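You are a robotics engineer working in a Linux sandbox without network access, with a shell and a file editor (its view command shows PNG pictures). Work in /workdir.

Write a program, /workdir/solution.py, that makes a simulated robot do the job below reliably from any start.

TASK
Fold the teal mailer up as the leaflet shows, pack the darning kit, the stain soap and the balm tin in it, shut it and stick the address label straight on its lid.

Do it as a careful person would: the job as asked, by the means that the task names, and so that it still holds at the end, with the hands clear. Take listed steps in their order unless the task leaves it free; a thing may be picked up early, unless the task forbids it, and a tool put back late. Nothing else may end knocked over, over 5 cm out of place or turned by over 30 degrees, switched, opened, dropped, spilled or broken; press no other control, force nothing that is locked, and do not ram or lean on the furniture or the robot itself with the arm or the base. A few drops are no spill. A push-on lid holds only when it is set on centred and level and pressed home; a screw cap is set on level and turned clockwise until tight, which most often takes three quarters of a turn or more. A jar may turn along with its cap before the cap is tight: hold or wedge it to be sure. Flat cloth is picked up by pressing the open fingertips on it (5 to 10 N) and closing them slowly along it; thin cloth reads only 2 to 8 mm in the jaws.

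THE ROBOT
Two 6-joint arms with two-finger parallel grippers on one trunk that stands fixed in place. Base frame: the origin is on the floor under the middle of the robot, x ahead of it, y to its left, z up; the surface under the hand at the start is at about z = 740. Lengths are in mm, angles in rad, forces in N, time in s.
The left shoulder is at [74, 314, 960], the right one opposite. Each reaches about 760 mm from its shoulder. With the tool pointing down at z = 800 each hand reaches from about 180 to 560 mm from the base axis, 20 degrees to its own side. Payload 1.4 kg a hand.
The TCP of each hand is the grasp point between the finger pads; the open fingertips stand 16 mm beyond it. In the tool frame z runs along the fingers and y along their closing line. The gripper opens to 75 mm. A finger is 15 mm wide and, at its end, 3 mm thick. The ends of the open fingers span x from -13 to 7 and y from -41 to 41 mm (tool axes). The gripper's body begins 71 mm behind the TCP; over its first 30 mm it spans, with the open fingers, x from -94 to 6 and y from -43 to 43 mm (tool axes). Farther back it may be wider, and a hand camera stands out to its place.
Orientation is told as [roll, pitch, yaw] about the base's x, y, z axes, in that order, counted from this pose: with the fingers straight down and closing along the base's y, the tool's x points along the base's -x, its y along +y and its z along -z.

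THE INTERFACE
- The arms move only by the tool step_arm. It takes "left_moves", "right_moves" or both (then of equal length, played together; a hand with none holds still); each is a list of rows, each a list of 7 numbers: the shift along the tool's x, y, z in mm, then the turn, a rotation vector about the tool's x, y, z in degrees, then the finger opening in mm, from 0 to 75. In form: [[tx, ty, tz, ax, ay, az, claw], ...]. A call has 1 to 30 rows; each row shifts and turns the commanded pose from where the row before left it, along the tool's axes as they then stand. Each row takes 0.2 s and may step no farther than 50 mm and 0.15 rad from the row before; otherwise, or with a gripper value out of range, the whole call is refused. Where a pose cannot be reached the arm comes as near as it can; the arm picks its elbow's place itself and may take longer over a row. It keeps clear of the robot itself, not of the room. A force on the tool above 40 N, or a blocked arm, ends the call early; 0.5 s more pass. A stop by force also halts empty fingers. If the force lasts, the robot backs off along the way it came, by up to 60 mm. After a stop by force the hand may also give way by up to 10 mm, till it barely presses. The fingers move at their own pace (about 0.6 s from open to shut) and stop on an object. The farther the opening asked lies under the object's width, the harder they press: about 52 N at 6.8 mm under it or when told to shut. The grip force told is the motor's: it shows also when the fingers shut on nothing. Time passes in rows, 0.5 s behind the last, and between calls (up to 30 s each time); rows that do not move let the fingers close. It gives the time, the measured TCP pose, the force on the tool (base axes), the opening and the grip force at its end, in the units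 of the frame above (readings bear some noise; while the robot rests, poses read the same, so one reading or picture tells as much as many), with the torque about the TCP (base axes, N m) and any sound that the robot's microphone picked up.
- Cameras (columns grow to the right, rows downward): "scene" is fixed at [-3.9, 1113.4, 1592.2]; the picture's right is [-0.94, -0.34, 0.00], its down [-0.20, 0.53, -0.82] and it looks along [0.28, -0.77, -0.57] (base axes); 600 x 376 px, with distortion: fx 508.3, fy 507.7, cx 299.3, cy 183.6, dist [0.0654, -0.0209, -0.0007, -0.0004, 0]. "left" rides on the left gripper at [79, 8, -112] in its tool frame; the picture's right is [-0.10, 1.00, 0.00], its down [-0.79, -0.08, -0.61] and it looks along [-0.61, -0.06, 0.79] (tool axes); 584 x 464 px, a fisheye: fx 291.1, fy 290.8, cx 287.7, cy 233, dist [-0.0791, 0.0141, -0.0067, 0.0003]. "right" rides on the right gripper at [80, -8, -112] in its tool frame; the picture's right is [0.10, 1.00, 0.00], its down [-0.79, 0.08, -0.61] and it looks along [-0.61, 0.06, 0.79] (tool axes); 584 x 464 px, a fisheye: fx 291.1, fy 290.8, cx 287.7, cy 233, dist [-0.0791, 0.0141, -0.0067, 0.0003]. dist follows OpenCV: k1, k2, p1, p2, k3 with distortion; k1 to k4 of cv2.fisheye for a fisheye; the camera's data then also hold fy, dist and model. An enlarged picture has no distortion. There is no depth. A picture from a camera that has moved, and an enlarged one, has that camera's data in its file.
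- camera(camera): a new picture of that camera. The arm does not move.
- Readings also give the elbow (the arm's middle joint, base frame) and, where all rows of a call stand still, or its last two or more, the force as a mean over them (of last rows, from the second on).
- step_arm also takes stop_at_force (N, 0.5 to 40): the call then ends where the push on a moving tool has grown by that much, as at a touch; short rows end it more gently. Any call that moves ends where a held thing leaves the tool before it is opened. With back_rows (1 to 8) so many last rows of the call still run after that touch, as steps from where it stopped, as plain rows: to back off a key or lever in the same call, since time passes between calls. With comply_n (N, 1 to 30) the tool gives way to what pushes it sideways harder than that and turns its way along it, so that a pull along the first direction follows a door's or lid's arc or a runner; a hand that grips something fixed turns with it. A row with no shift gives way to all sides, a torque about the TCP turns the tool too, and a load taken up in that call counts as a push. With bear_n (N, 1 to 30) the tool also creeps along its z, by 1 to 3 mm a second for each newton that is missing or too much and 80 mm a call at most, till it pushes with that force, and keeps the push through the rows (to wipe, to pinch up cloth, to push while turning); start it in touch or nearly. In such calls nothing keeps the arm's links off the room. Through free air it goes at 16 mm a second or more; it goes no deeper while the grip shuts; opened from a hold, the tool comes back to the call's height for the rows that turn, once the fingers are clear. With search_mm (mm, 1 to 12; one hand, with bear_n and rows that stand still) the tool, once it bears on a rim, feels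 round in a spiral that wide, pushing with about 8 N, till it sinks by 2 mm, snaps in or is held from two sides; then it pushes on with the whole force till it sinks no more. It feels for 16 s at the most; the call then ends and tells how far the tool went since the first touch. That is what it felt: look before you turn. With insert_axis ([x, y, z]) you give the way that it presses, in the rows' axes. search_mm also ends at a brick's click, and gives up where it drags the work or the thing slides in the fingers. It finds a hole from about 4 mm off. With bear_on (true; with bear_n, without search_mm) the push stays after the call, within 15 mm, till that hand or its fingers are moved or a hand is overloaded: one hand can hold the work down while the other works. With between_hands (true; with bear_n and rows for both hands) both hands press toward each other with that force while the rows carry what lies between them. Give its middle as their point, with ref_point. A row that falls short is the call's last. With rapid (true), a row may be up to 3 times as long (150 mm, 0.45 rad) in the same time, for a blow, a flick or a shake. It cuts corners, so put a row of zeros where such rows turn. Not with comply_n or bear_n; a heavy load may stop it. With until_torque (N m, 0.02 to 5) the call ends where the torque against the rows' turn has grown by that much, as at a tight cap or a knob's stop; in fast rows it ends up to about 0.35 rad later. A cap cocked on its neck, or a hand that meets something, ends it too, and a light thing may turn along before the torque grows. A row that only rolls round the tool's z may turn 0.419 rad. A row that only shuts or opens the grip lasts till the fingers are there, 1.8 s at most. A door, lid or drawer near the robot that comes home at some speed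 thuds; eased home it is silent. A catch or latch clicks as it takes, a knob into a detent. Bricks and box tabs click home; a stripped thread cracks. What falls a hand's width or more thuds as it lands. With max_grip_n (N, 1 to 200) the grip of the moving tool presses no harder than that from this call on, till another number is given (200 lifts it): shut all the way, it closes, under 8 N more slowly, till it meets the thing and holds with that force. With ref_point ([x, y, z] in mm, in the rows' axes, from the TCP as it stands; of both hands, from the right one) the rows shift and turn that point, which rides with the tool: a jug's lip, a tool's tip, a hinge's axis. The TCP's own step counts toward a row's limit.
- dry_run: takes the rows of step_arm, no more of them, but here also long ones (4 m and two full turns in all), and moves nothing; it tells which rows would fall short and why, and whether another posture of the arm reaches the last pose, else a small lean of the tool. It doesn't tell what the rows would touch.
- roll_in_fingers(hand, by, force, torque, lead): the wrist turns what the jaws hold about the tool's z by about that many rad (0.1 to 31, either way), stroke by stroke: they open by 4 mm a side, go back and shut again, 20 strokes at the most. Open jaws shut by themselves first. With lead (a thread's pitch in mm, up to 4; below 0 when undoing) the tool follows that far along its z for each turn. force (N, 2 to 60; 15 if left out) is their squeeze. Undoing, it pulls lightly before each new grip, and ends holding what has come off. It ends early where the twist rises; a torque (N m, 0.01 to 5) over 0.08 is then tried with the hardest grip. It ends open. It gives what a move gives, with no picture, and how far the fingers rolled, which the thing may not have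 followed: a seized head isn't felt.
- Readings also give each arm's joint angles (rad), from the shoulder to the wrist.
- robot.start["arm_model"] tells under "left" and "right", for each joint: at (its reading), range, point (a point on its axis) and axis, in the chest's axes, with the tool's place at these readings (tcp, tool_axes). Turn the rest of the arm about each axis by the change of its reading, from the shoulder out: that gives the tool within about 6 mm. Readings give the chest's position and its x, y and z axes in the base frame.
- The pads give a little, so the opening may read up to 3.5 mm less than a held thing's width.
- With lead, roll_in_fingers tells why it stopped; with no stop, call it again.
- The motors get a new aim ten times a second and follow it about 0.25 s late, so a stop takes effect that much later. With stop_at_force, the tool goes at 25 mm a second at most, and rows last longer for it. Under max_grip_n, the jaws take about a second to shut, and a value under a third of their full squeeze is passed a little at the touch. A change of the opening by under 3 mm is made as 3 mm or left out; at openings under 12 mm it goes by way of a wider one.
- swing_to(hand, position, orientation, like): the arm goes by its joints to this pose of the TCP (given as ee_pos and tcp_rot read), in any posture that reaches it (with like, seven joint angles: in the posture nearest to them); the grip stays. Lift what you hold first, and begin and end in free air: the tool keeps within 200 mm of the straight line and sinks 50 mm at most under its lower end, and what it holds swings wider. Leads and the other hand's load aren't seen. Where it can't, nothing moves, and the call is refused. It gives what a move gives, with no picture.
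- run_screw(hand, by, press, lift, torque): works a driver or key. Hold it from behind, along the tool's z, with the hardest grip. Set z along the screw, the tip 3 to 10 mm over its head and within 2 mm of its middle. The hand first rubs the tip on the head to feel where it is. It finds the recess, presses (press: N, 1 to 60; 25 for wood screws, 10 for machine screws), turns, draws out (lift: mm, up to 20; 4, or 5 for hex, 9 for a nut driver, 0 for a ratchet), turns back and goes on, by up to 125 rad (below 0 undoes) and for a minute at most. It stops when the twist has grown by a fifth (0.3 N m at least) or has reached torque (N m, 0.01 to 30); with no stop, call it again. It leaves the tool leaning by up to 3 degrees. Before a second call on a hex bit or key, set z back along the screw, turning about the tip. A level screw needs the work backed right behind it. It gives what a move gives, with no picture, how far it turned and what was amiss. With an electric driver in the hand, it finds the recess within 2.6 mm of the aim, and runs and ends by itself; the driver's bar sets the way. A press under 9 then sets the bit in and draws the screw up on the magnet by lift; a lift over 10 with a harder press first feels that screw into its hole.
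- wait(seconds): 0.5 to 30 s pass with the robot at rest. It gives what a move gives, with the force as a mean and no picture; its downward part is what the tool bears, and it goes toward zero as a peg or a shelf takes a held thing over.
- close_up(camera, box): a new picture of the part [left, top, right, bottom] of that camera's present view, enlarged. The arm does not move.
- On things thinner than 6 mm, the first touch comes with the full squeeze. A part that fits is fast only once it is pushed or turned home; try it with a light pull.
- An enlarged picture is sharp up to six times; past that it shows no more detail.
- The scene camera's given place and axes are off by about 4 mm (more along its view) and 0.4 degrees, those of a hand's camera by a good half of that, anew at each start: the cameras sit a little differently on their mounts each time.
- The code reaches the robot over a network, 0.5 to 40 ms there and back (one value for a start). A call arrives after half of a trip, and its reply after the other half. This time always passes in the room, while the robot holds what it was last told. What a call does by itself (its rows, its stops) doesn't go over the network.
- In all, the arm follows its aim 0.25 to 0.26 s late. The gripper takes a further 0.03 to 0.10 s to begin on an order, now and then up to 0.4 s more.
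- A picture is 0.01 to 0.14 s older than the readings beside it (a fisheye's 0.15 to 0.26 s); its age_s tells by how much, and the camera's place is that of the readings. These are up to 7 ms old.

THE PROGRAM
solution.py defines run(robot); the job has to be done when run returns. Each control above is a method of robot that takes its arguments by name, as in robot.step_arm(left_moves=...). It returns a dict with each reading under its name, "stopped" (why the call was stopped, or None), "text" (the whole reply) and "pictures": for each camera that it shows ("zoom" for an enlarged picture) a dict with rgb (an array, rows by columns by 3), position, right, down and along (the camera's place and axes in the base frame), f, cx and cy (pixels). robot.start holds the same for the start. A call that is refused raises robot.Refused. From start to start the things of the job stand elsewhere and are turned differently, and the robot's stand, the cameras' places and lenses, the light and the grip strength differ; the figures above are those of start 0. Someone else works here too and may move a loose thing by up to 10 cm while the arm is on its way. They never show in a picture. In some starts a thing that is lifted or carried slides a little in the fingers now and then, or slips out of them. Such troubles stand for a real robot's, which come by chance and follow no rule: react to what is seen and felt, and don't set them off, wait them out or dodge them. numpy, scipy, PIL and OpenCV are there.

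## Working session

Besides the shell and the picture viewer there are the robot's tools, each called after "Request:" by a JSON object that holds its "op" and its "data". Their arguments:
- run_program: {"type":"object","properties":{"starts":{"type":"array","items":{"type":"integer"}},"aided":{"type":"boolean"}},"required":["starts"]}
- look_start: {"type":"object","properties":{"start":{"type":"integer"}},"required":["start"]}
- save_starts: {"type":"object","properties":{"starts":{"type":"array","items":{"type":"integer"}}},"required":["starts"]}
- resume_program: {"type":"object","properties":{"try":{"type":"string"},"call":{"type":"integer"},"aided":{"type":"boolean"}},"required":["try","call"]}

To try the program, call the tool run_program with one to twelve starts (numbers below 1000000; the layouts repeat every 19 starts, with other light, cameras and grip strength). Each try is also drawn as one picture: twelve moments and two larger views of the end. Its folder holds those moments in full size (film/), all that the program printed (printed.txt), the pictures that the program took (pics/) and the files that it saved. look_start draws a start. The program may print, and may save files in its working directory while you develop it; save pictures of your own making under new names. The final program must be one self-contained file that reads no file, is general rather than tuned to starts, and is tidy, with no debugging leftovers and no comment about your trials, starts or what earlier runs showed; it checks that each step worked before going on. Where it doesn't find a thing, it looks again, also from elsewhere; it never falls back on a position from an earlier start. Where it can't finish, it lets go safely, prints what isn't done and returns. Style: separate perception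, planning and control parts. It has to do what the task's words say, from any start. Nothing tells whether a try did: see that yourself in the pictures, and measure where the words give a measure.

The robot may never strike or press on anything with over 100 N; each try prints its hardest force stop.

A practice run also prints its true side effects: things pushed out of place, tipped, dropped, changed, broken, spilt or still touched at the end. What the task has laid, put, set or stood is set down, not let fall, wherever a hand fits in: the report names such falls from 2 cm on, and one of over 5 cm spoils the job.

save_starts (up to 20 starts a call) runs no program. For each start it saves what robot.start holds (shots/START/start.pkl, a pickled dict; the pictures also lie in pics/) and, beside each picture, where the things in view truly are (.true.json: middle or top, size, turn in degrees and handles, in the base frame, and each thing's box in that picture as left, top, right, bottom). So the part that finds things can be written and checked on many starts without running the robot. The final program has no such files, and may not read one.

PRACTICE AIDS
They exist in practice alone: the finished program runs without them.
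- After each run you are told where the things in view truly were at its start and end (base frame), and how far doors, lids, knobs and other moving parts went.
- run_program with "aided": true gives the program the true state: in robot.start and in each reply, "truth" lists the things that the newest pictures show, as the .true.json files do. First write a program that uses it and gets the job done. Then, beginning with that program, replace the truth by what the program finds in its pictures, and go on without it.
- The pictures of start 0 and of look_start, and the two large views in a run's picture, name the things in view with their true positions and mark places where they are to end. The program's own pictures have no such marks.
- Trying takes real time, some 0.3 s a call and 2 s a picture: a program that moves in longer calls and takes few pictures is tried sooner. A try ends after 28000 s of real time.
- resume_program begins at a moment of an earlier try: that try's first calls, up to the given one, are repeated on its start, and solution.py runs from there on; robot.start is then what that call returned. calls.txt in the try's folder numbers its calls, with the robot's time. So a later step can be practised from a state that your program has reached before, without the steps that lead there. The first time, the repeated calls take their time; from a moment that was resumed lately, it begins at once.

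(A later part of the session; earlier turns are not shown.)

Request:
{"op": "resume_program", "data": {"try": "158_start150", "call": 354, "aided": true}}

```text
start 150: the program ran to its end; ended at 815 s after 22 calls; force stops 0; side effects: cp balm was dropped, not set down; balm tin was let fall 8 cm into its place; picture: runs/163_start150/film.png
truly, at the start (base frame, mm): teal mailer middle [261.0, 33.0, 741.0], turned -65.0 degrees; darning kit middle [353.0, 478.0, 748.0], turned -140.0 degrees; teal mailer inside top [265.0, 34.0, 743.0], turned -65.0 degrees; stain soap middle [351.0, 321.0, 748.0], turned 84.0 degrees; balm tin middle [426.0, 351.0, 748.0], turned -6.0 degrees; address label middle [428.0, -316.0, 815.0], turned -58.0 degrees; teal mailer right outer wall middle [321.0, -91.0, 741.0], turned to 0.0 degrees (shut 90.0, open 0.0); teal mailer front wall middle [173.0, -9.0, 741.0], turned to 0.0 degrees (shut 90.0, open 0.0); teal mailer right front ear middle [230.0, -125.0, 741.0], turned to -0.0 degrees (shut 90.0, open 0.0); teal mailer right wall top middle [337.0, -125.0, 741.0], turned to 0.0 degrees (shut 90.0, open 0.0); teal mailer back wall middle [350.0, 75.0, 741.0], turned to -0.0 degrees (shut 90.0, open 0.0); teal mailer right back ear middle [404.0, -42.0, 741.0], turned to 0.0 degrees (shut 90.0, open 0.0); teal mailer right inner wall middle [353.0, -158.0, 741.0], turned to 0.0 degrees (shut 90.0, open 0.0); teal mailer left outer wall middle [202.0, 157.0, 741.0], turned to 0.0 degrees (shut 90.0, open 0.0); teal mailer right lid wing middle [488.0, 11.0, 741.0], turned to 0.0 degrees (shut 90.0, open 0.0); teal mailer lid middle [437.0, 116.0, 741.0], turned to -0.0 degrees (shut 90.0, open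 0.0)
truly, at the end (base frame, mm): address label middle [428.0, -316.0, 815.0], turned -58.0 degrees; teal mailer lid middle [401.0, 29.0, 807.0], turned to 91.0 degrees (shut 90.0, open 0.0); teal mailer left wall top middle [403.0, 130.0, 809.0], turned to 90.9 degrees (shut 90.0, open 0.0); teal mailer front wall middle [337.0, 31.0, 775.0], turned to 89.3 degrees (shut 90.0, open 0.0); teal mailer tuck flap middle [340.0, 31.0, 774.0], turned to 88.6 degrees (shut 90.0, open 0.0); teal mailer left lid wing middle [403.0, 116.0, 782.0], turned to 102.4 degrees (shut 90.0, open 0.0); teal mailer left inner wall middle [403.0, 126.0, 776.0], turned to 88.5 degrees (shut 90.0, open 0.0); teal mailer left outer wall middle [403.0, 133.0, 776.0], turned to 89.6 degrees (shut 90.0, open 0.0); teal mailer back wall middle [464.0, 28.0, 776.0], turned to 91.1 degrees (shut 90.0, open 0.0); teal mailer right wall top middle [399.0, -71.0, 809.0], turned to 92.4 degrees (shut 90.0, open 0.0); teal mailer right lid wing middle [400.0, -57.0, 782.0], turned to 103.2 degrees (shut 90.0, open 0.0); teal mailer right front ear middle [364.0, -70.0, 775.0], turned to 89.6 degrees (shut 90.0, open 0.0); teal mailer right inner wall middle [399.0, -67.0, 776.0], turned to 87.0 degrees (shut 90.0, open 0.0); teal mailer right outer wall middle [399.0, -74.0, 776.0], turned to 89.6 degrees (shut 90.0, open 0.0); label feeder middle [460.0, -295.0, 777.0], turned -58.0 degrees; mailer leaflet middle [731.0, -92.0, 873.0], turned -103.0 degrees
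truly, parts that move: teal mailer right outer wall turns from 90 (shut) to 0 (open) degrees: 0 at the start, 0 to 89.6 on the way, 89.6 at the end; teal mailer front wall turns from 90 (shut) to 0 (open) degrees: 0 at the start, 0 to 89.5 on the way, 89.3 at the end; teal mailer right front ear turns from 90 (shut) to 0 (open) degrees: -0 at the start, -0 to 89.6 on the way, 89.6 at the end; teal mailer right wall top turns from 90 (shut) to 0 (open) degrees: 0 at the start, 0 to 92.4 on the way, 92.4 at the end; teal mailer back wall turns from 90 (shut) to 0 (open) degrees: -0 at the start, -0 to 91.1 on the way, 91.1 at the end; teal mailer right back ear turns from 90 (shut) to 0 (open) degrees: 0 at the start, 0 to 0 on the way, 0 at the end; teal mailer right inner wall turns from 90 (shut) to 0 (open) degrees: 0 at the start, 0 to 87 on the way, 87 at the end; teal mailer left outer wall turns from 90 (shut) to 0 (open) degrees: 0 at the start, 0 to 89.6 on the way, 89.6 at the end
```

```bash
cd /workdir && cp final_v7.py solution.py; rm /tmp/x.py; d=$(ls -d runs/*_start150 | tail -1); echo $d; grep -v "weak\|  fit" $d/log.txt | cut -c1-150
```

```text
runs/163_start150
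== 18 shut_lid call 354 t=777 TRUE 395,17,0 t0 B90 T45 lw103 lo90 lt91 rw172 ro90 rt92 ri87
    c356 [2684] darn[-5. 52. 12.]-3 balm[-12.   2.  12.]-79 stai[ -4. -44.  12.]2 391,30,-2 t0 F90 B9
    c360 [2689] darn[-4. 52. 12.]-3 balm[-12.   2.  12.]-79 stai[ -4. -44.  12.]2 391,30,-2 t0 F90 B9
    c361 [2691] darn[-5. 52. 12.]-3 balm[-12.   3.  12.]-79 stai[ -5. -44.  12.]2 391,30,-2 t0 F90 L4
   STOP call 362 stopped in row 5 (left hand): the held thing left the tool;  [0.5, 0.9, 2.3] [0.4, 0.2, 0.3] 1.1 58.7 [] _move:43<_move2:3<shut_lid:2
    c363 [2692] darn[-4. 51. 10.]-3 balm[-11.   2.  12.]-79 stai[ -4. -45.  12.]2 392,30,-1 t1 F90 L4
    c364 [2693] darn[-6. 52. 12.]-2 balm[-12.   2.  12.]-78 stai[ -4. -45.  12.]3 393,32,-2 t0 F90 B9
    c367 [2694] darn[-4. 52. 12.]-3 balm[-10.   2.  12.]-79 stai[ -3. -45.  12.]3 390,32,-1 t0 F90 B9
   STOP call 370 stopped in row 8 (left hand): the held thing left the tool;  [-0.4, 0.1, 1.6] [-0.5, 0.5, 0.7] 2.5 0.1 [] _move:43<_move2:3<follow:20
    c371 [2695] darn[-4. 52. 12.]-3 balm[-10.   2.  12.]-78 stai[ -3. -45.  12.]3 392,31,-1 t0 F90 B9
    c372 [2696] darn[-5. 52. 12.]-3 balm[-11.   2.  12.]-78 stai[ -4. -45.  12.]3 393,31,-1 t0 F89 B9
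FAIL Trouble('enough') [('shut_lid', 2699), ('_stop', 7)] call 373 TRUE 393,31,-1 t0 F89 B91 L91 T89 lw102 lo90 lt91 li88 rw103 rt92
```

```bash
cd /workdir && ls && wc -l src/*.py solution.py && cmp solution.py final_v7.py && cat src/packing.py
```

```text
build.py
check.py
dev.py
ed.py
exp
final_v7.py
fit0.py
fit2.py
hooks.py
last.sh
lay.py
lk.py
log.txt
logs.sh
offline.py
old
pics
probe.py
runs
shots
show.py
sm.py
solution.py
src
start0
t.py
tile.py
tplace.py
tsolid.py
v
v.sh
verbose.txt
   271 src/arms.py
   128 src/body.py
    92 src/camera.py
   112 src/closing.py
   111 src/eyes.py
   251 src/folding.py
   206 src/geom.py
    50 src/job.py
   101 src/labelling.py
    70 src/mailer.py
   178 src/outline.py
   182 src/packing.py
   371 src/plans.py
    74 src/room.py
   265 src/stages.py
    85 src/survey.py
   213 src/things.py
   131 src/worker.py
  2846 solution.py
  5737 total
import numpy as np
from survey import *
from folding import *

ANY_LEAN = (20, 0, 35, 48, -15)


class Packer(Surveyor, Folder):
    """Handles the three items, with the left hand."""

    def obstacles(self, name):
        flat = self.fold('back') < 20
        return self.room.fixed() + self.room.loose(name) + ([] if flat else self.room.mailer.blocks())

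    def grip_for(self, name, leans):
        return best_grip(self.mover.arms, name, self.room.items[name], leans, self.obstacles(name))

    def look_at_item(self, name, view=None):
        """Updates an item's pose from the view, else from above it, else by a search; gives how far off it was."""
        before = self.room.items[name]
        T, misfit = (None, np.inf) if view is None else fit_solid([view], name, before)
        if misfit > 3:
            T, misfit = fit_solid([self.view_from('left', before[:3, 3], (260, 360), (50, 90))], name, before)
        T = T if misfit < 4 else self.search('left', name)
        turn = 0 if name == 'balm tin' else wrap(heading(T) - heading(before), 180)
        self.room.items[name] = pose(T[:3, 3], rot(EZ, heading(before) + turn))
        return np.hypot(*gap(before, self.room.items[name]))

    def holds(self, name):
        return -7 < self.mover['left'].width - ITEMS[name][1] < 5

    def take(self, name, leans):
        """Picks an item up; gives the hand's lean, or None where none of the leans will do."""
        wide = ITEMS[name][1] + 22
        for attempt in range(6):
            grip = self.grip_for(name, leans)
            if grip is None:
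                return None
            lean, yaw = grip
            self.travel('left', self.room.items[name] @ item_way(lean, 65, yaw=yaw).T, wide, rest=2)
            above = self.mover['left'].aim
            if self.look_at_item(name, self.eyes.take('left')) > 12 or self.mover['left'].aim is not above:
                continue
            down = placed(self.room.items[name], 'left', [item_way(lean, z, yaw=yaw) for z in (30, 0)])
            self.mover.go('left', down, speed=80, rest=1)
            self.mover.go('left', Way(opening=0), rest=6, max_grip_n=14)
            self.mover.go('left', [down[0], above], speed=80, rest=1)
            if self.holds(name):
                self.room.taken = name, lean, self.room.items.pop(name) @ pose(R=rot(EZ, yaw))
                return lean
            self.mover.go('left', [down[1], Way(opening=wide), above], speed=80)
        raise Trouble(f'the {name} cannot be picked up')

    def still_holds(self, name):
        """Where the item has slipped out of the jaws, finds it again."""
        if self.holds(name):
            return True
        self.room.taken = None
        self.mover.go('left', Way(opening=60))
        self.room.items[name] = self.search('left', name)
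        return False

    def put(self, name, lean, T, height):
        """Sets the held item down at T from above, and lifts the jaws off it; tells whether it got there."""
        self.mover.go('left', T @ item_way(lean, height).T, rest=1)
        if not self.still_holds(name):
            return False
        self.mover.go('left', placed(T, 'left', [item_way(lean, 20), item_way(lean, -2)]), speed=60, rest=2)
        self.mover.go('left', Way(opening=ITEMS[name][1] + 9), rest=2)
        self.room.items[name], self.room.taken = levelled(T), None
        self.mover.go('left', placed(T, 'left', [item_way(lean, 24), item_way(lean, height)]), speed=60)
        return True

    def put_back(self):
        """Returns an item that is in the hand to where it was taken from."""
        if self.room.taken is not None:
            name, lean, T = self.room.taken
            self.travel('left', T @ item_way(lean, 50).T, margin=20)
            self.put(name, lean, T, 50)

    def rake(self, name):
        """Draws an item that lies too far off nearer."""
        T, arms = self.room.items[name], self.mover.arms
        out = (T[:3, 3] - arms['left'].chain.point[0]) * (1, 1, 0)
        options = []
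        for turn, size in ((0, ITEMS[name][0]), (90, ITEMS[name][1]), (180, ITEMS[name][0]), (270, ITEMS[name][1])):
            frame = T @ pose(R=rot(EZ, turn))
            if frame[:3, 0] @ unit(out) > 0.5:
                options += [placed(frame, 'left', rake_ways(size / 2, lean)) for lean in (36, 44, 52)]
        blocks = self.room.fixed()
        ways = max(options, key=lambda ways: min(room_for(arms, 'left', ways, blocks), 12))
        if np.linalg.norm(out) < 400 or room_for(arms, 'left', ways, blocks) < 0:
            raise Trouble(f'the {name} is out of reach')
        self.travel('left', ways[0].T, ways[0].opening)
        self.mover.go('left', ways[1:], speed=60)
        self.room.items[name] = shifted(T, ways[2].T[:3, 3] - ways[1].T[:3, 3])
        self.look_at_item(name)

    def park(self, name, busy):
        """Lays an item on a free spot, clear of the busy balls, from where it is easy to pack."""
        for attempt in range(5):
            lean = self.take(name, ANY_LEAN)
            if lean is None:
                self.rake(name)
                continue
            spot = parking_spot(self.mover.arms, self.room, name, lean, busy, self.obstacles(name))
            self.travel('left', spot @ item_way(lean, 50).T, margin=20)
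            if self.put(name, lean, spot, 50):
                return
        raise Trouble(f'the {name} cannot be moved aside')

    def make_room(self):
        """Plans where the mailer lies for each stage, and moves the items that would be in the way or hard to pack."""
        self.places, busy = plan_places(self.mover.arms, self.room)
        for name in sorted(ITEMS, key=lambda name: self.grip_for(name, ANY_LEAN) is None):
            if self.room.distance(name, busy) < 12 or self.grip_for(name, PACKING[name][1]) is None:
                self.park(name, busy)
        self.mover.go('left', Way(), max_grip_n=200)

    def in_box(self, name):
        """Where an item lies in the box; None while it is outside."""
        place = apply(inv(self.room.mailer.T), self.room.items[name][:3, 3])
        return place if (np.abs(place[:2]) < (62, 94)).all() else None

    def look_into_box(self):
        """Finds the box anew, and the items that should be in it."""
        packed, before = [name for name in self.room.items if self.in_box(name) is not None], self.room.mailer.T
        views = self.inspect('left', {'lid': 4}, slopes=(70, 88)).views
        for name in packed:
            expected = self.room.mailer.T @ inv(before) @ self.room.items[name]
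            T, misfit = fit_solid(views, name, expected, 70, partly=True)
            self.room.items[name] = T if misfit < 8 else self.search('left', name)

    def shove_aside(self, name):
        """Pushes a packed item toward its wall, as far as the lid's wing allows."""
        width = ITEMS[name][1]
        for attempt in range(2):
            place = self.in_box(name)
            if place is None or not 10 < abs(place[1]) < CLEAR_OF_WINGS - width / 2 - 5:
                return
            ways = shove_ways(*place[:2], width)
            self.reach('left', ways[:2])
            self.follow('left', ways[2:4], speed=40, rest=2)
            self.follow('left', ways[4:], speed=80)
            shoved = pose((0, np.sign(place[1]) * (CLEAR_OF_WINGS - width / 2), CARD))
            self.room.items[name] = self.room.mailer.T @ shoved
            self.look_into_box()

    def place_in_box(self, name):
        """Where to set an item down; the tin goes in the middle between the other two."""
        spot, others = PACKING[name][0], {other: self.in_box(other) for other in PACKING if other != name}
        if name == 'balm tin' and all(place is not None for place in others.values()):
            edges = [place[1] - np.sign(place[1]) * ITEMS[other][1] / 2 for other, place in others.items()]
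            spot = shifted(spot, (0, np.clip(np.mean(edges), -14, 8) - spot[1, 3], 0))
        return spot

    def pack_item(self, name):
        for attempt in range(6):
            if self.in_box(name) is not None:
                return
            lean = self.take(name, PACKING[name][1])
            if lean is None:
                self.park(name, STAGES['pack'].balls(self.mover.arms, self.room.mailer.T))
                continue
            spot = self.place_in_box(name)
            self.approach({'left': Way(shifted(spot @ item_way(lean, 100).T, (-10, 90, 0)))}, {'lid': 4}, margin=20)
            if self.put(name, lean, self.room.mailer.T @ spot, 90):
                self.look_into_box()
        raise Trouble(f'the {name} cannot be packed')

    def pack(self):
        self.rest('right')
        self.carry('left', 'pack', 2)
        self.follow('left', [Way(push=NO_PUSH), Way(opening=40)])
        self.follow('left', wall_hold_way(105))
        self.look_into_box()
        for name in PACKING:
            self.pack_item(name)
            if name != 'balm tin':
                self.shove_aside(name)
        self.room.items.clear()
        self.mover.go('left', Way(), max_grip_n=200)
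```

```bash
cd /workdir && cat src/closing.py && cat src/labelling.py
```

```text
import numpy as np
from folding import *


class Closer(Folder):
    """Folds the lid's flaps and shuts the box."""

    def against(self, holder, ways, share, axes=(1, 1, 0)):
        """The holding hand's answer to the pushes of the working hand's ways."""
        return [Way(push=self.mover[holder].push - share * way.push * axes) for way in ways]

    def on_lid(self, hand, ways):
        """Ways in the base frame, from ways that are laid out for an upright lid."""
        lean = panel_pose('lid', {'back': 90, 'lid': self.fold('lid')}) @ inv(panel_pose('lid', {'back': 90}))
        return placed(self.room.mailer.T @ lean, hand, ways)

    def inspect_lid(self, hand, loose, near):
        if hand == 'right':
            self.inspect_held(hand, {'lid': 6} | loose, near, (30, 0, 100))
        else:
            self.inspect(hand, {'lid': 6} | loose, near, target=(30, 0, 100))

    def twist(self, hand, name, ways, rest_angle):
        """Breaks a flap's crease by turning the jaws about it, which leaves the lid nearly unloaded."""
        ways_in, twist, ways_out = ways
        self.inspect_lid(hand, {name: 4}, ways_in[0])
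        for attempt in range(3):
            self.travel(hand, self.on_lid(hand, ways_in[0]).T, ways_in[0].opening)
            self.mover.go(hand, self.on_lid(hand, ways_in[1:]), rest=1)
            self.follow(hand, twist, rest=2)
            self.mover.wait(1)
            self.follow(hand, ways_out)
            self.expect({name: rest_angle})
            self.inspect_lid(hand, {name: 20}, ways_out[-1])
            if self.fold(name) > 30:
                return
        raise Trouble(f'the {name} cannot be creased')

    def crease_tuck(self):
        self.hold_wall()
        self.carry('left', 'tuck', 22)
        self.twist('right', 'tuck', tuck_twist_ways(), 45)
        self.rest('right')
        self.carry('left', 'shut', 18)

    def fold_wing(self, hand):
        """Creases a wing and lays it on the lid, where the jaws then hold both."""
        holder, name = OTHER[hand], f'{hand} wing'
        self.twist(hand, name, wing_twist_ways(), 48)
        for attempt in range(3):
            near, fold = wing_fold_ways(min(self.fold(name), 65))
            self.reach(hand, near, rest=1)
            fold = self.at(hand, fold)
            self.mover.move({hand: fold, holder: self.against(holder, fold, 0.7)}, speed=60, rest=3)
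            if 4 < self.mover[hand].width < 16:
                self.expect({name: 172, 'lid': 3})
                return
            self.follow(hand, wing_release_ways(3), speed=70)
            self.inspect_lid(hand, {name: 30}, near[0])
        raise Trouble(f'the {name} cannot be folded')

    def fold_wings(self):
        self.fold_wing('right')
        self.follow('left', [Way(push=NO_PUSH), Way(opening=40), wall_hold_way(90)])
        self.mover.go('right', Way(push=(0, 0, -4)))
        self.fold_wing('left')
        self.mover.wait(8)
        self.follow('left', wing_release_ways(3), speed=70)
        self.expect({'left wing': 100})

    def tighten_knee(self):
        """Narrows the grip across tuck flap and lid till the flap is folded far enough to pass the front wall."""
        for attempt in range(3):
            self.expect({'tuck': 110, 'left wing': 102, 'right wing': 104})
            self.inspect('right', {'lid': 8, 'tuck': 12}, target=(0, 0, 100), slopes=(20, 65))
            if self.fold('tuck') > 107:
                return
            narrower = np.clip(0.7 * (113 - self.fold('tuck')), 4, 9)
            self.mover.go('left', Way(opening=self.mover['left'].opening - narrower), rest=3)

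    def shut_lid(self):
        """The right hand lowers the lid halfway; the left one folds the tuck flap under, leads it in and presses."""
        self.rest('left')
        self.follow('right', [lower_lid_way(3, 0, 7)] + [lower_lid_way(a, 2, 7) for a in (15, 30, 46)], turn=20, rest=2)
        self.expect({'lid': 44})
        self.inspect('left', {'lid': 6, 'tuck': 8}, knee_ways(44, 42)[0][0], target=(0, 0, 100))
        lid = self.fold('lid')
        near, fold, lower = knee_ways(lid, min(self.fold('tuck'), 52))
        self.reach('left', near, rest=1)
        fold = self.at('left', fold)
        self.mover.move({'left': fold, 'right': self.against('right', fold, 0.8, 1)}, speed=50, rest=2)
        self.mover.move({'left': self.at('left', lower[0]), 'right': Way(push=(0, 0, -2))}, speed=50, rest=3)
        self.follow('right', wing_release_ways(lid), speed=70)
        self.tighten_knee()
        self.follow('left', lower[1:], speed=40, turn=20, rest=1)
        self.follow('left', lid_down_ways(), speed=50, turn=25, rest=1)
        self.expect({'lid': 90, 'tuck': 90, 'left wing': 90, 'right wing': 90})
        self.rest('right')
        self.press_lid()

    def press_lid(self):
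        self.inspect('left', {'lid': 15}, press_lid_way(90, under=40))
        if self.fold('lid') < 70:
            raise Trouble('the tuck flap has not gone into the box')
        self.reach('left', [press_lid_way(90, under=under) for under in (45, 12, -3)], speed=60, rest=1)
        for force in (9, 14, 20):
            self.mover.press('left', force, rest=3)
            if apply(self.mover['left'].pose, (0, 0, TIP))[2] < self.room.mailer.T[2, 3] + LID_TOP + 3:
                break
        self.mover.wait(10)
        self.follow('left', [Way(push=NO_PUSH), press_lid_way(90, under=60)])
        self.expect({'lid': 90})
from contextlib import suppress
import numpy as np
from survey import *


class Labeller(Surveyor):
    """Takes the address label off its feeder with the right hand and sticks it on the lid."""

    def find_label(self):
        room = self.room
        T, misfit = fit_solid([self.view_from('right', room.label[:3, 3], (240, 360), (55, 90))], 'label', room.label)
        room.place_label(T if misfit < 3 else self.search('right', 'label'))

    def pick_label(self):
        """Pinches the end of the label that juts out and peels it off; gives the grip."""
        for attempt in range(4):
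            self.find_label()
            grip = best_label_grip(self.mover.arms, self.room)
            near, pinch, lift = (placed(self.room.label, 'left', ways) for ways in pick_label_ways(grip))
            self.travel('right', near[0].T, near[0].opening, rest=2)
            T, misfit = fit_solid([self.eyes.take('right')], 'label', self.room.label, partly=True)
            if misfit < 4 and gap(T, self.room.label)[0] < 10 or attempt == 3:
                break
        self.mover.go('right', near[1:], speed=60, rest=2)
        try:
            self.mover.go('right', pinch, speed=15, rest=4)
        except Stopped:
            self.mover.go('right', Way(opening=0), rest=4)
        self.mover.go('right', lift, speed=50)
        return grip

    def lid_frame(self):
        return self.room.mailer.T @ LABEL_ON_LID

    def label_in_hand(self, grip):
        """How far the label is shifted and turned from its proper place in the jaws; None where it is not there."""
        eyes, seen = [], []
        for turn in (18, 30, 10, 0):
            if eyes:
                self.rest('left')
            try:
                self.travel('right', self.lid_frame() @ show_label_way(grip, turn).T, rest=2, margin=15)
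                view = self.view_from('left', apply(self.lid_frame(), (0, 0, 55)), (210, 320), (74, 90),
                                      shun=eyes, size=12)
            except Trouble:
                continue
            eyes.append(view.pose[:3, 3])
            fit = fit_mailer([view], self.room.mailer, LYING, {})
            if fit.support < 0.5:
                self.inspect('left')
                continue
            self.accept(fit, LYING)
            expected = self.mover['right'].pose @ held_label(grip)
            T, misfit = fit_on_lid(view, self.lid_frame(), hanging_label(LABEL_BITE), expected, (5, 10, 2, 1, 3, 10))
            if misfit < 1.2 + 0.4 * len(seen):
                error = inv(expected) @ T
                return pose((*error[:2, 3], 0), rot(EZ, heading(error)))
            seen.append(T is not None)
        return None if seen and not any(seen) else np.eye(4)

    def stick_label(self):
        for attempt in range(3):
            self.rest('left')
            grip = self.pick_label()
            error = self.label_in_hand(grip)
            if error is not None:
                break
        else:
            raise Trouble('the label cannot be picked up')
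        self.room.label = None
        lid = self.lid_frame()
        arc, away = (placed(lid, 'left', ways) for ways in lay_label_ways(grip))
        correction = held_label(grip) @ inv(error) @ inv(held_label(grip))
        arc, away = ([Way(way.T @ correction, way.opening) for way in ways] for ways in (arc, away))
        self.travel('left', lid @ shifted(hold_label_way(60).T, (20, 40, 0)), 0)
        self.mover.go('right', arc[0], speed=80)
        self.mover.go('right', arc[1:], speed=40, rest=2)
        hold = placed(lid, 'left', [hold_label_way(30), hold_label_way(3), hold_label_way(0, 4)])
        self.mover.go('left', hold, speed=60, rest=2)
        self.mover.go('right', away[0], rest=2)
        self.mover.go('right', away[1:], speed=40)
        self.mover.go('left', placed(lid, 'left', [hold_label_way(0), hold_label_way(40)]), speed=60)
        self.rest('right')

    def smooth_label(self):
        """Presses the label on all over, and looks how it lies."""
        lid = self.lid_frame()
        self.travel('left', lid @ smooth_label_way(30, 0, 45).T, 0)
        for x, y in ((30, -15), (30, 15), (0, 15), (0, -15), (-30, -15), (-30, 15)):
            above, near, on = placed(lid, 'left', [smooth_label_way(x, y, z) for z in (22, 8, 0)])
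            self.mover.go('left', [above, near], speed=60)
            with suppress(Stopped):
                self.mover.go('left', on, speed=20)
                self.mover.press('left', 6, rest=3)
            self.mover.go('left', [Way(push=NO_PUSH), above], speed=60)
        view = self.inspect('left', slopes=(60, 88)).views[-1]
        lid = self.lid_frame()
        T, misfit = fit_on_lid(view, lid, corners_of('label'), lid, (30, 30, 2, 0, 0, 30))
        self.rest('left')
        if misfit > 4 or abs(heading(inv(lid) @ T)) > 8:
            raise Trouble('the label does not lie straight on the lid')
```

```bash
cd /workdir && cat src/plans.py
```

```text
import numpy as np
from geom import *
from mailer import *
from things import *


class Way:
    """A waypoint: the tool's true pose, its opening and the force it exerts; what is left out stays as it was."""

    def __init__(self, T=None, opening=None, push=None):
        self.T, self.opening, self.push = T, opening, None if push is None else np.array(push, float)

    def after(self, last):
        return Way(last.T if self.T is None else self.T, last.opening if self.opening is None else self.opening,
                   last.push if self.push is None else self.push)

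    def toward(self, other, share):
        return Way(blend(self.T, other.T, share), self.opening + share * (other.opening - self.opening),
                   self.push + share * (other.push - self.push))


# Ways are laid out in the mailer's frame for a hand that works on its left side; placed() mirrors them for the right.
UPRIGHT = tool_axes(-EZ, -EX)
NO_PUSH = (0, 0, 0)


def placed(T, hand, ways):
    """Ways in the base frame, from ways in the frame T."""
    if isinstance(ways, Way):
        return placed(T, hand, [ways])[0]
    S = np.diag([1.0, SIDE[hand], 1, 1])
    return [Way(None if w.T is None else T @ S @ w.T @ S, w.opening,
                None if w.push is None else T[:3, :3] @ S[:3, :3] @ w.push) for w in ways]


def tip_at(point, R, x=0.0, y=0.0, back=0.0):
    """The tool's pose that puts the point (x, y) of its fingertips' plane at a place, or so far back from it."""
    return pose(point, R) @ pose((-x, -y, -TIP - back))


def slanted(forward=0.0, inward=0.0, yaw=0.0):
    """The upright tool, turned by yaw and then with its fingers pointing forward and toward the mailer's middle."""
    return rot(EX, -inward) @ rot(EY, -forward) @ rot(EZ, -yaw) @ UPRIGHT


def on_panel(name, folds, x, y, under=0.0):
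    """A point of the flat blank after folding; under is its distance from the card's middle on the outer side."""
    return apply(panel_pose(name, folds), (x, y, CARD / 2 - under))


def drag_ways(turn=30.0, notch=False):
    """A fingertip goes down into the corner before the back ear or the notch behind it, drags there, and leaves."""
    R = tool_axes((0.1 if notch else 0.3, -0.05, -1), (-cosd(turn), sind(turn), 0))
    if notch:
        points = ((146, 154, 60), (146, 154, 15), (146, 154, -6), (142, 128, -6), (143, 125, -6),
                  (140, 146, 0), (142, 154, 50))
    else:
        points = (84, 172, 60), (84, 172, 15), (84, 172, -6), (70, 163, -6), (62, 162, -6), (80, 170, 0), (90, 172, 50)
    return [Way(tip_at(p, R), 0) for p in points]


def scoop_ways():
    """The outer finger pushes the wing's edge up by friction, turns its flat side under it and slides in."""
    def way(y, z, tilt, twist=0, yaw=10):
        R = rot(EZ, -yaw) @ rot(EX, -tilt) @ rot(EY, -twist) @ UPRIGHT
        return Way(tip_at((203, 150 + y, z), R, -6, 37.5), 75)
    return [way(18, 45, 12), way(13, 8, 12), way(13, -12, 12), way(-16, -10, 12),
            way(-16, 19, 12), way(-16, 19, 12, 32), way(-16, 19, 56, 32), way(-32, 12, 58, 10, -12)]


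def backstop_ways():
    """A fingertip at the other wing's edge, which keeps the blank from sliding while it is scooped."""
    return [Way(tip_at((203, 150 + y, z), slanted(22, 5), 7, -3), 0)
            for y, z in ((18, 45), (13, 8), (13, -8), (-14, -6), (13, 5), (13, 45))]


def pin_base_ways(x=0.0):
    """A fingertip holds the base down, x behind its middle."""
    R = tool_axes((0.12, -0.05, -1), (0.24 - x / 130, 0.97, 0))
    return [Way(tip_at((x, 58, z), R), 0, (0, 0, -force)) for z, force in ((45, 0), (12, 0), (2, 0), (2, 18))]


def raise_lid_way(angle, back=0.0):
    """The outer finger under the lid, with lid and back wall at an angle."""
    turn, slope = np.interp(angle, (30, 90), (-12, 28)), np.interp(angle, (0, 70, 100), (32, 10, 0))
    y, depth = (np.interp(angle, (10, 20), pair) for pair in ((115, 76), (32, 14)))
    R = rot(EZ, -turn) @ rot(EX, slope - 90) @ UPRIGHT
    point = (np.interp(angle, (10, 60), (197, 194)), y, -1.5 - depth * np.tan(np.radians(slope)))
    return Way(panel_pose('back', {'back': angle}) @ tip_at(point, R, 0, 17.5, back), 35)


LID_GRIP = tip_at((194, 76, 0), rot(EZ, -33) @ rot(EX, -90) @ UPRIGHT)


def lid_way(back, lid=0.0, grip=LID_GRIP, tilt=0.0, opening=0.0, push=NO_PUSH):
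    """The lid pinched from the side; tilt rocks the mailer backward, so that its front comes off the table."""
    return Way(rocked(tilt) @ panel_pose('lid', {'back': back, 'lid': lid}) @ grip, opening, push)


def rocked(tilt):
    return hinge((112, 0, 0), EY, tilt)


def press_back_way(angle, under=0.0, force=0.0):
    """A fingertip on the outside of the back wall, which leans in over the base."""
    R = tool_axes((0.05, -0.21, -1), (-0.82, 0.57, 0))
    return Way(tip_at(on_panel('back', {'back': angle}, 120, 40, under + 1.5), R), 0, (-0.25 * force, 0, -force))


FRONT_HELD = 91.5


def front_way(angle, slope=0.0, opening=0.0, back=0.0, push=NO_PUSH):
    """The front wall pinched near one end."""
    R = rot(EY, slope) @ tool_axes((cosd(30), -sind(30), 0), EY)
    return Way(panel_pose('front', {'front': angle}) @ tip_at((-94, 66, CARD / 2), R, back=back), opening, push)


def ear_way(wall, angle, reach=42.0, z=14.0, off=7.0, force=0.0):
    """A fingertip on the outside of an ear of the upright front or back wall."""
    if wall == 'front':
        s, R = -1, tool_axes((0.176, -0.839, -1), (-0.94, 0.342, 0))
    else:
        yaw, forward, inward = (np.interp(angle, (35, 90, 110, 130, 150, 165), values) for values in (
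            (0, 42, 52, 54, 60, 72), (15, 21, 24, 38, 48, 48), (52, 46, 48, 52, 50, 43)))
        s, R = 1, rot(EY, -forward) @ slanted(0, inward, -yaw)
    point = (s * (64 - reach * sind(angle) + off * cosd(angle)), 100 + reach * cosd(angle) + off * sind(angle), z)
    return Way(tip_at(point, R), 0, (-s * force * cosd(angle), -force * sind(angle), 0))


def ear_ways(wall, deep=False):
    """The ways to an ear, through its fold and away again. The finger lifts the back ear, lest it drag on the base;
    it goes either low under that ear's end, which keeps the ear from jamming, or deep behind it."""
    if wall == 'front':
        approach = [ear_way(wall, -45, 90, 90), ear_way(wall, -45, 75, 30), ear_way(wall, -45, 54)]
        fold = [ear_way(wall, a) for a in (-10, 20, 50, 75, 100, 125, 145, 165)]
    else:
        if deep:
            points = (60, 230, 60), (136, 186, 28), (132, 126, 17), (98, 129, 17), (74, 136, 16)
            lift = (15, 40, 15, 3), (35, 42, 16, 5), (50, 43, 17, 5)
        else:
            points = (60, 230, 60), (138, 190, 25), (135, 135, 12), (100, 138, 12), (72, 143, 12)
            lift = (15, 44, 12, 3), (35, 44, 15, 5), (50, 44, 17, 5)
        round_it = [Way(tip_at(p, slanted(15, 52)), 0) for p in points]
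        sweep = (75, 43, 18, 5), (100, 42, 17, 4), (125, 42, 15, 3), (145, 42, 14, 2), (162, 42, 14, 2)
        approach = round_it[:3]
        fold = round_it[3:] + [ear_way(wall, a, reach, z, force=force) for a, reach, z, force in lift + sweep]
    away = [ear_way(wall, a) for a in (135, 110, 85)] + [ear_way(wall, 70, off=15), ear_way(wall, 70, 60, 70, 70)]
    return approach, fold, away


def flap_point(outer, inner, reach, under):
    """A point on the outside of the inner wall; inner is the sum of the two creases on the wall's top."""
    folds = {'left outer': outer, 'left top': inner / 2, 'left inner': inner / 2}
    return on_panel('left inner', folds, 0, 178 + reach, under + 1.5)


def flap_push(angle, force):
    return 0, -force * sind(angle), force * cosd(angle)


def under_flap_ways(hand):
    """The outer finger goes under the side flap, while the other hand tips the mailer."""
    R, (x, low) = rot(EZ, 15) @ slanted(10, 52), ((-28, 12) if hand == 'left' else (-10, 33))
    return [Way(tip_at(p, R, 0, 37.5), 75) for p in ((x, 270, 100), (x, 262, low), (x, 225, low), (-14, 198, 33))]


def raise_flap_ways():
    """The ways that break the outer wall's crease, and those that lead away."""
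    def way(outer, tilt, x, reach, forward, force):
        R = rot(EY, -forward) @ slanted(0, tilt)
        return Way(tip_at(flap_point(outer, 0, reach, 2) + (x, 0, 0), R, 0, 37.5), 75, flap_push(outer, force))
    return ([way(22, 55, -12, 27, 10, 2), way(36, 55, -14, 25, 12, 3), way(55, 44, -22, 30, 24, 2),
             way(72, 32, -25, 35, 24, 2), way(92, 24, -25, 35, 24, 2)],
            [way(70, 35, -25, 40, 24, 0), way(45, 48, -25, 45, 24, 0), way(36, 50, -25, 110, 10, 0)])


def roll_ways(outer=34.0):
    """The inner finger rolls the flap over the ears, till the jaws straddle the double wall."""
    def way(outer, inner, tilt, opening, force, reach, under=3, forward=22):
        point = flap_point(outer, inner, reach, under) + (-20, 0, 0)
        return Way(tip_at(point, slanted(forward, tilt), 0, -opening / 2), opening, flap_push(outer + inner, force))
    return [way(outer, 0, 42, 0, 0, 95, forward=15), way(outer + 2, 0, 42, 0, 0, 42, forward=15),
            way(55, 0, 36, 20, 2, 42, forward=20), way(75, 0, 25, 50, 2, 38), way(92, 0, 15, 75, 2, 32),
            way(92, 30, 8, 75, 4, 31), way(92, 65, 0, 75, 6, 33), way(92, 100, -7, 75, 6, 37, 1),
            way(91, 130, -7, 66, 4, 46, 0), way(90, 156, -3, 36, 2, 48, 0)]


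def wall_way(z, opening=None, push=NO_PUSH, x=-20.0, y=99.5, forward=22.0):
    """The jaws over the double side wall."""
    return Way(tip_at((x, y, z), slanted(forward)), opening, push)


def wall_top_way(z, force=0.0):
    """A fingertip across the inner edge of the double wall's top."""
    return Way(tip_at((-5, 95.5, z), slanted(22, 8, -55)), 0, (0, 0, -force))


def wall_hold_way(z=35.0, opening=None):
    return wall_way(z, opening, x=-22, forward=27)


def tuck_twist_way(lid, tuck, lean, opening=10.0, back=0.0):
    """The tuck flap between the fingers, whose tips lie at its crease."""
    point = on_panel('tuck', {'back': 90, 'lid': lid, 'tuck': tuck}, 257, 30)
    return Way(tip_at(point, rot(EY, -lean) @ rot(EX, -30) @ tool_axes(-EZ, EY), back=back), opening)


def tuck_twist_ways():
    way = tuck_twist_way
    return ([way(0, 0, 10, 40, 70), way(0, 0, 10, 40), way(0, 0, 8, 14)],
            [way(-3, 20, 28), way(-6, 50, 54), way(-10, 75, 75), way(-12, 95, 93)],
            [way(-5, 70, 68), way(0, 50, 52, 30), way(0, 50, 52, 30, 85)])


def wing_twist_way(angle, lead=0.0, opening=10.0, back=0.0):
    """The wing between the fingers, whose tips lie at its crease."""
    T, pitch = panel_pose('left wing', {'back': 90, 'left wing': angle}), np.interp(angle, (0, 70), (30, 17))
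    R = T[:3, :3] @ rot(EX, lead) @ tool_axes((-sind(pitch), -cosd(pitch), 0), -EX)
    return Way(tip_at(apply(T, (198.5, 102, CARD / 2)), R, back=back), opening)


def wing_twist_ways():
    """The ways in, through the twist and out."""
    way = wing_twist_way
    return ([way(0, 0, 45, 80), way(0, 0, 45)], [way(0), way(20, 6), way(55, 6), way(90, 7)],
            [way(50), way(48, 0, 30), way(48, 0, 30, 80)])


def wing_back_ways():
    """From the grip on the lid, the jaws bend the wing back out of the side flap's way, lean the lid back and leave."""
    way = wing_twist_way
    return [lid_way(88, opening=12), way(0), way(-28, -7), Way(shifted(way(-8).T, (12, 0, 0))),
            Way(shifted(way(-6).T, (5, 0, 0)), 45), Way(shifted(way(-6, back=80).T, (5, 0, 0)), 45)]


def wing_way(lid, wing, opening, force=0.0, down=0.0, under=3.0, back=0.0):
    """One finger on the outside of the wing and the other behind the lid; shut, they lay the wing on the lid."""
    folds = {'back': 90, 'lid': lid, 'left wing': wing}
    L, low = panel_pose('lid', folds)[:3, :3], np.clip(lid / 55, 0, 1)
    pitch = 24 + 21 * low
    R = rot(EY, 3) @ L @ rot(EX, -10 * low) @ tool_axes((-sind(pitch), -cosd(pitch), 0), EX)
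    point = on_panel('left wing', folds, 216.5, 92 + np.interp(wing, (130, 178), (40, 34)), under)
    push = (0, panel_pose('left wing', folds)[1, 2] * force, -down)
    return Way(tip_at(point, R, 0, np.sign(R[:, 1] @ L[:, 2]) * opening / 2, back), opening, push)


def wing_fold_ways(wing=48.0):
    near = [wing_way(3, wing - 3, 50, under=15, back=back) for back in (45, 0)] + [wing_way(3, wing, 50, under=10)]
    steps = (65, 58, 1.5), (90, 60, 3), (110, 56, 4), (130, 42, 4), (155, 22, 2), (178, 0, 0)
    return near, [wing_way(3, *step) for step in steps]


def wing_release_ways(lid):
    return [wing_way(lid, *w) for w in ((155, 24), (130, 46), (100, 62), (80, 62))] + [wing_way(lid, 80, 62, back=60)]


def lower_lid_way(lid, inward, down):
    way = wing_way(lid, 178, 0, down=down)
    return Way(way.T, 0, way.push - inward * vec(cosd(lid), 0, sind(lid)))


def across_lid(lean):
    return rot(EY, -lean) @ rot(EX, -22) @ tool_axes(-EZ, EY)


def knee_way(lid, tuck, opening, lean, force=0.0, down=0.0, up=0.0):
    """One finger on the outside of the tuck flap and the other behind the lid."""
    folds, R = {'back': 90, 'lid': lid, 'tuck': tuck}, across_lid(lean)
    push = panel_pose('tuck', folds)[:3, 2] * force - down * EZ
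    point = on_panel('tuck', folds, 295, 25, 3) + up * EZ
    return Way(tip_at(point, R, 0, -np.sign(R[0, 1]) * opening / 2), opening, push)


def knee_grip_way(lid, tuck=114.0, down=4.0, along=62.0):
    """The jaws across the corner between the tuck flap and the lid, with the rear finger so far along the lid."""
    folds = {'back': 90, 'lid': lid, 'tuck': tuck}
    span = on_panel('tuck', folds, 295, 0, 3) - on_panel('lid', folds, 132.5 + along, 0, 3)
    return knee_way(lid, tuck, np.linalg.norm(span), -np.degrees(np.arctan2(span[2], -span[0])), down=down)


def knee_ways(lid, tuck):
    """The ways to the tuck flap of the half lowered lid, those that fold it, and those that lead it into the box."""
    return ([knee_way(lid, tuck, 72, 0, up=up) for up in (50, 8)],
            [knee_way(lid, *w) for w in ((55, 72, 0, 2), (75, 75, 0, 3.5), (95, 75, -2, 5), (110, 72, -5, 5.5))],
            [knee_grip_way(lid)] + [Way(knee_grip_way(a).T) for a in (52, 60, 68)])


def press_lid_way(lid, opening=0.0, force=0.0, under=3.0, lean=10.0, along=100.0):
    """The rear finger on the lid, so far along it."""
    R = across_lid(lean)
    point = on_panel('lid', {'back': 90, 'lid': lid}, 132.5 + along, 25, under)
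    return Way(tip_at(point, R, 0, np.sign(R[0, 1]) * opening / 2), opening, (0, 0, -force))


def lid_down_ways():
    """The front finger lets the tuck flap go, while the rear one pushes the lid on down."""
    return [press_lid_way(lid, 75, force, under, lean, 62) for lid, force, under, lean in (
        (73, 6, 3, 4), (82, 9, 3, -6), (90, 13, 3, -10), (90, 0, 3, -10), (90, 0, 50, -5))]


LID_TOP = 70.0
# In the order of packing: where the item is set down in the box, and the hand's leans that fit in there.
PACKING = {'darning kit': (pose((0, 30, CARD)), (27, 23, 32)),
           'stain soap': (pose((0, -26, CARD)), (27, 23, 32)),
           'balm tin': (pose((8, -4, CARD + 4), rot(EZ, -70) @ rot(EX, 10)), (20, 16, 25))}
CLEAR_OF_WINGS = 75.0


def item_way(lean, z, opening=None, yaw=0.0):
    """The jaws across an item, in the item's frame, with the item z above its place."""
    return Way(tip_at((0, 0, z + 3 + 7 * abs(sind(lean))), rot(EZ, yaw) @ slanted(lean)), opening)


def shove_ways(x, y, width):
    """The shut fingertips go down beside an item that lies at (x, y) in the box, and push it toward its wall."""
    start, end = abs(y) - width / 2 - 15, CLEAR_OF_WINGS - width - 4
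    points = (start, 90), (start, 30), (start, CARD + 2), (end, CARD + 2), (end - 10, 12), (end - 14, 90)
    return [Way(tip_at((np.clip(x + 6, -3, 14), np.sign(y) * p, z), slanted(27)), 0) for p, z in points]


def rake_ways(size, lean):
    """The parted fingertips go down behind an item and draw it nearer; x runs away from the arm."""
    points = (size + 22, 60), (size + 22, 6), (size - 95, 6), (size - 75, 50)
    return [Way(tip_at((x, 0, z), slanted(lean)), 26) for x, z in points]


LABEL_BITE = 14.0
LAY_PITCH = 40.0
LABEL_ON_LID = pose((2, 0, LID_TOP - 1))


def label_way(grip, inside, z, opening=None):
    """The fingertips so far inside the label's near end, in the label's frame; grip is (pitch, turn, camera's side)."""
    pitch, turn, side = grip
    R = rot(EY, pitch) @ rot(EZ, turn) @ tool_axes(EX, side * EY)
    return Way(tip_at((inside - LABEL[0] / 2, 0, z), R), opening)


def pick_label_ways(grip):
    """The ways to the label, those on which the shutting jaws bend its end up, and those that peel it off."""
    bent = 30 - LABEL_BITE
    return ([label_way(grip, -30, 45, 30), label_way(grip, -15, 0, 30), label_way(grip, 15, 0, 30)],
            [label_way(grip, 30 - bent * cosd(grip[0]), bent * sind(grip[0]) - 2, 6), Way(opening=0)],
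            [label_way(grip, inside, z) for inside, z in ((24, 25), (32, 48), (25, 90))])


def lay_label_ways(grip):
    """The label's far end meets the lid first; the held end then comes down in an arc about it."""
    grip, free = (LAY_PITCH, *grip[1:]), LABEL[0] - LABEL_BITE
    arc = [label_way(grip, LABEL[0] - np.sqrt(free ** 2 - min(z, 53) ** 2) + 2, z) for z in (90, 60, 48, 36, 22, 9)]
    return arc, [label_way(grip, LABEL_BITE, 9, 10), label_way(grip, -12, 8), label_way(grip, -14, 45)]


def show_label_way(grip, turn):
    """The label hangs over the middle of the lid, the wrist turned out of the other hand's sight."""
    return Way(pose(R=rot(EZ, turn)) @ label_way((LAY_PITCH, *grip[1:]), 22, 88).T)


def held_label(grip):
    """A well held label's axes at the fingertips, in the tool's frame."""
    return inv(label_way((0, *grip[1:]), LABEL[0] / 2, 0).T)


def hold_label_way(z, force=0.0):
    """A fingertip on the label's far end, clear of the hand that lays it."""
    return Way(tip_at((30, 8, z), rot(EX, -35) @ slanted(-10, 0, -90)), 0, (0, 0, -force))


def smooth_label_way(x, y, z):
    return Way(tip_at((x, y, z), slanted(12, 12)), 0)
```

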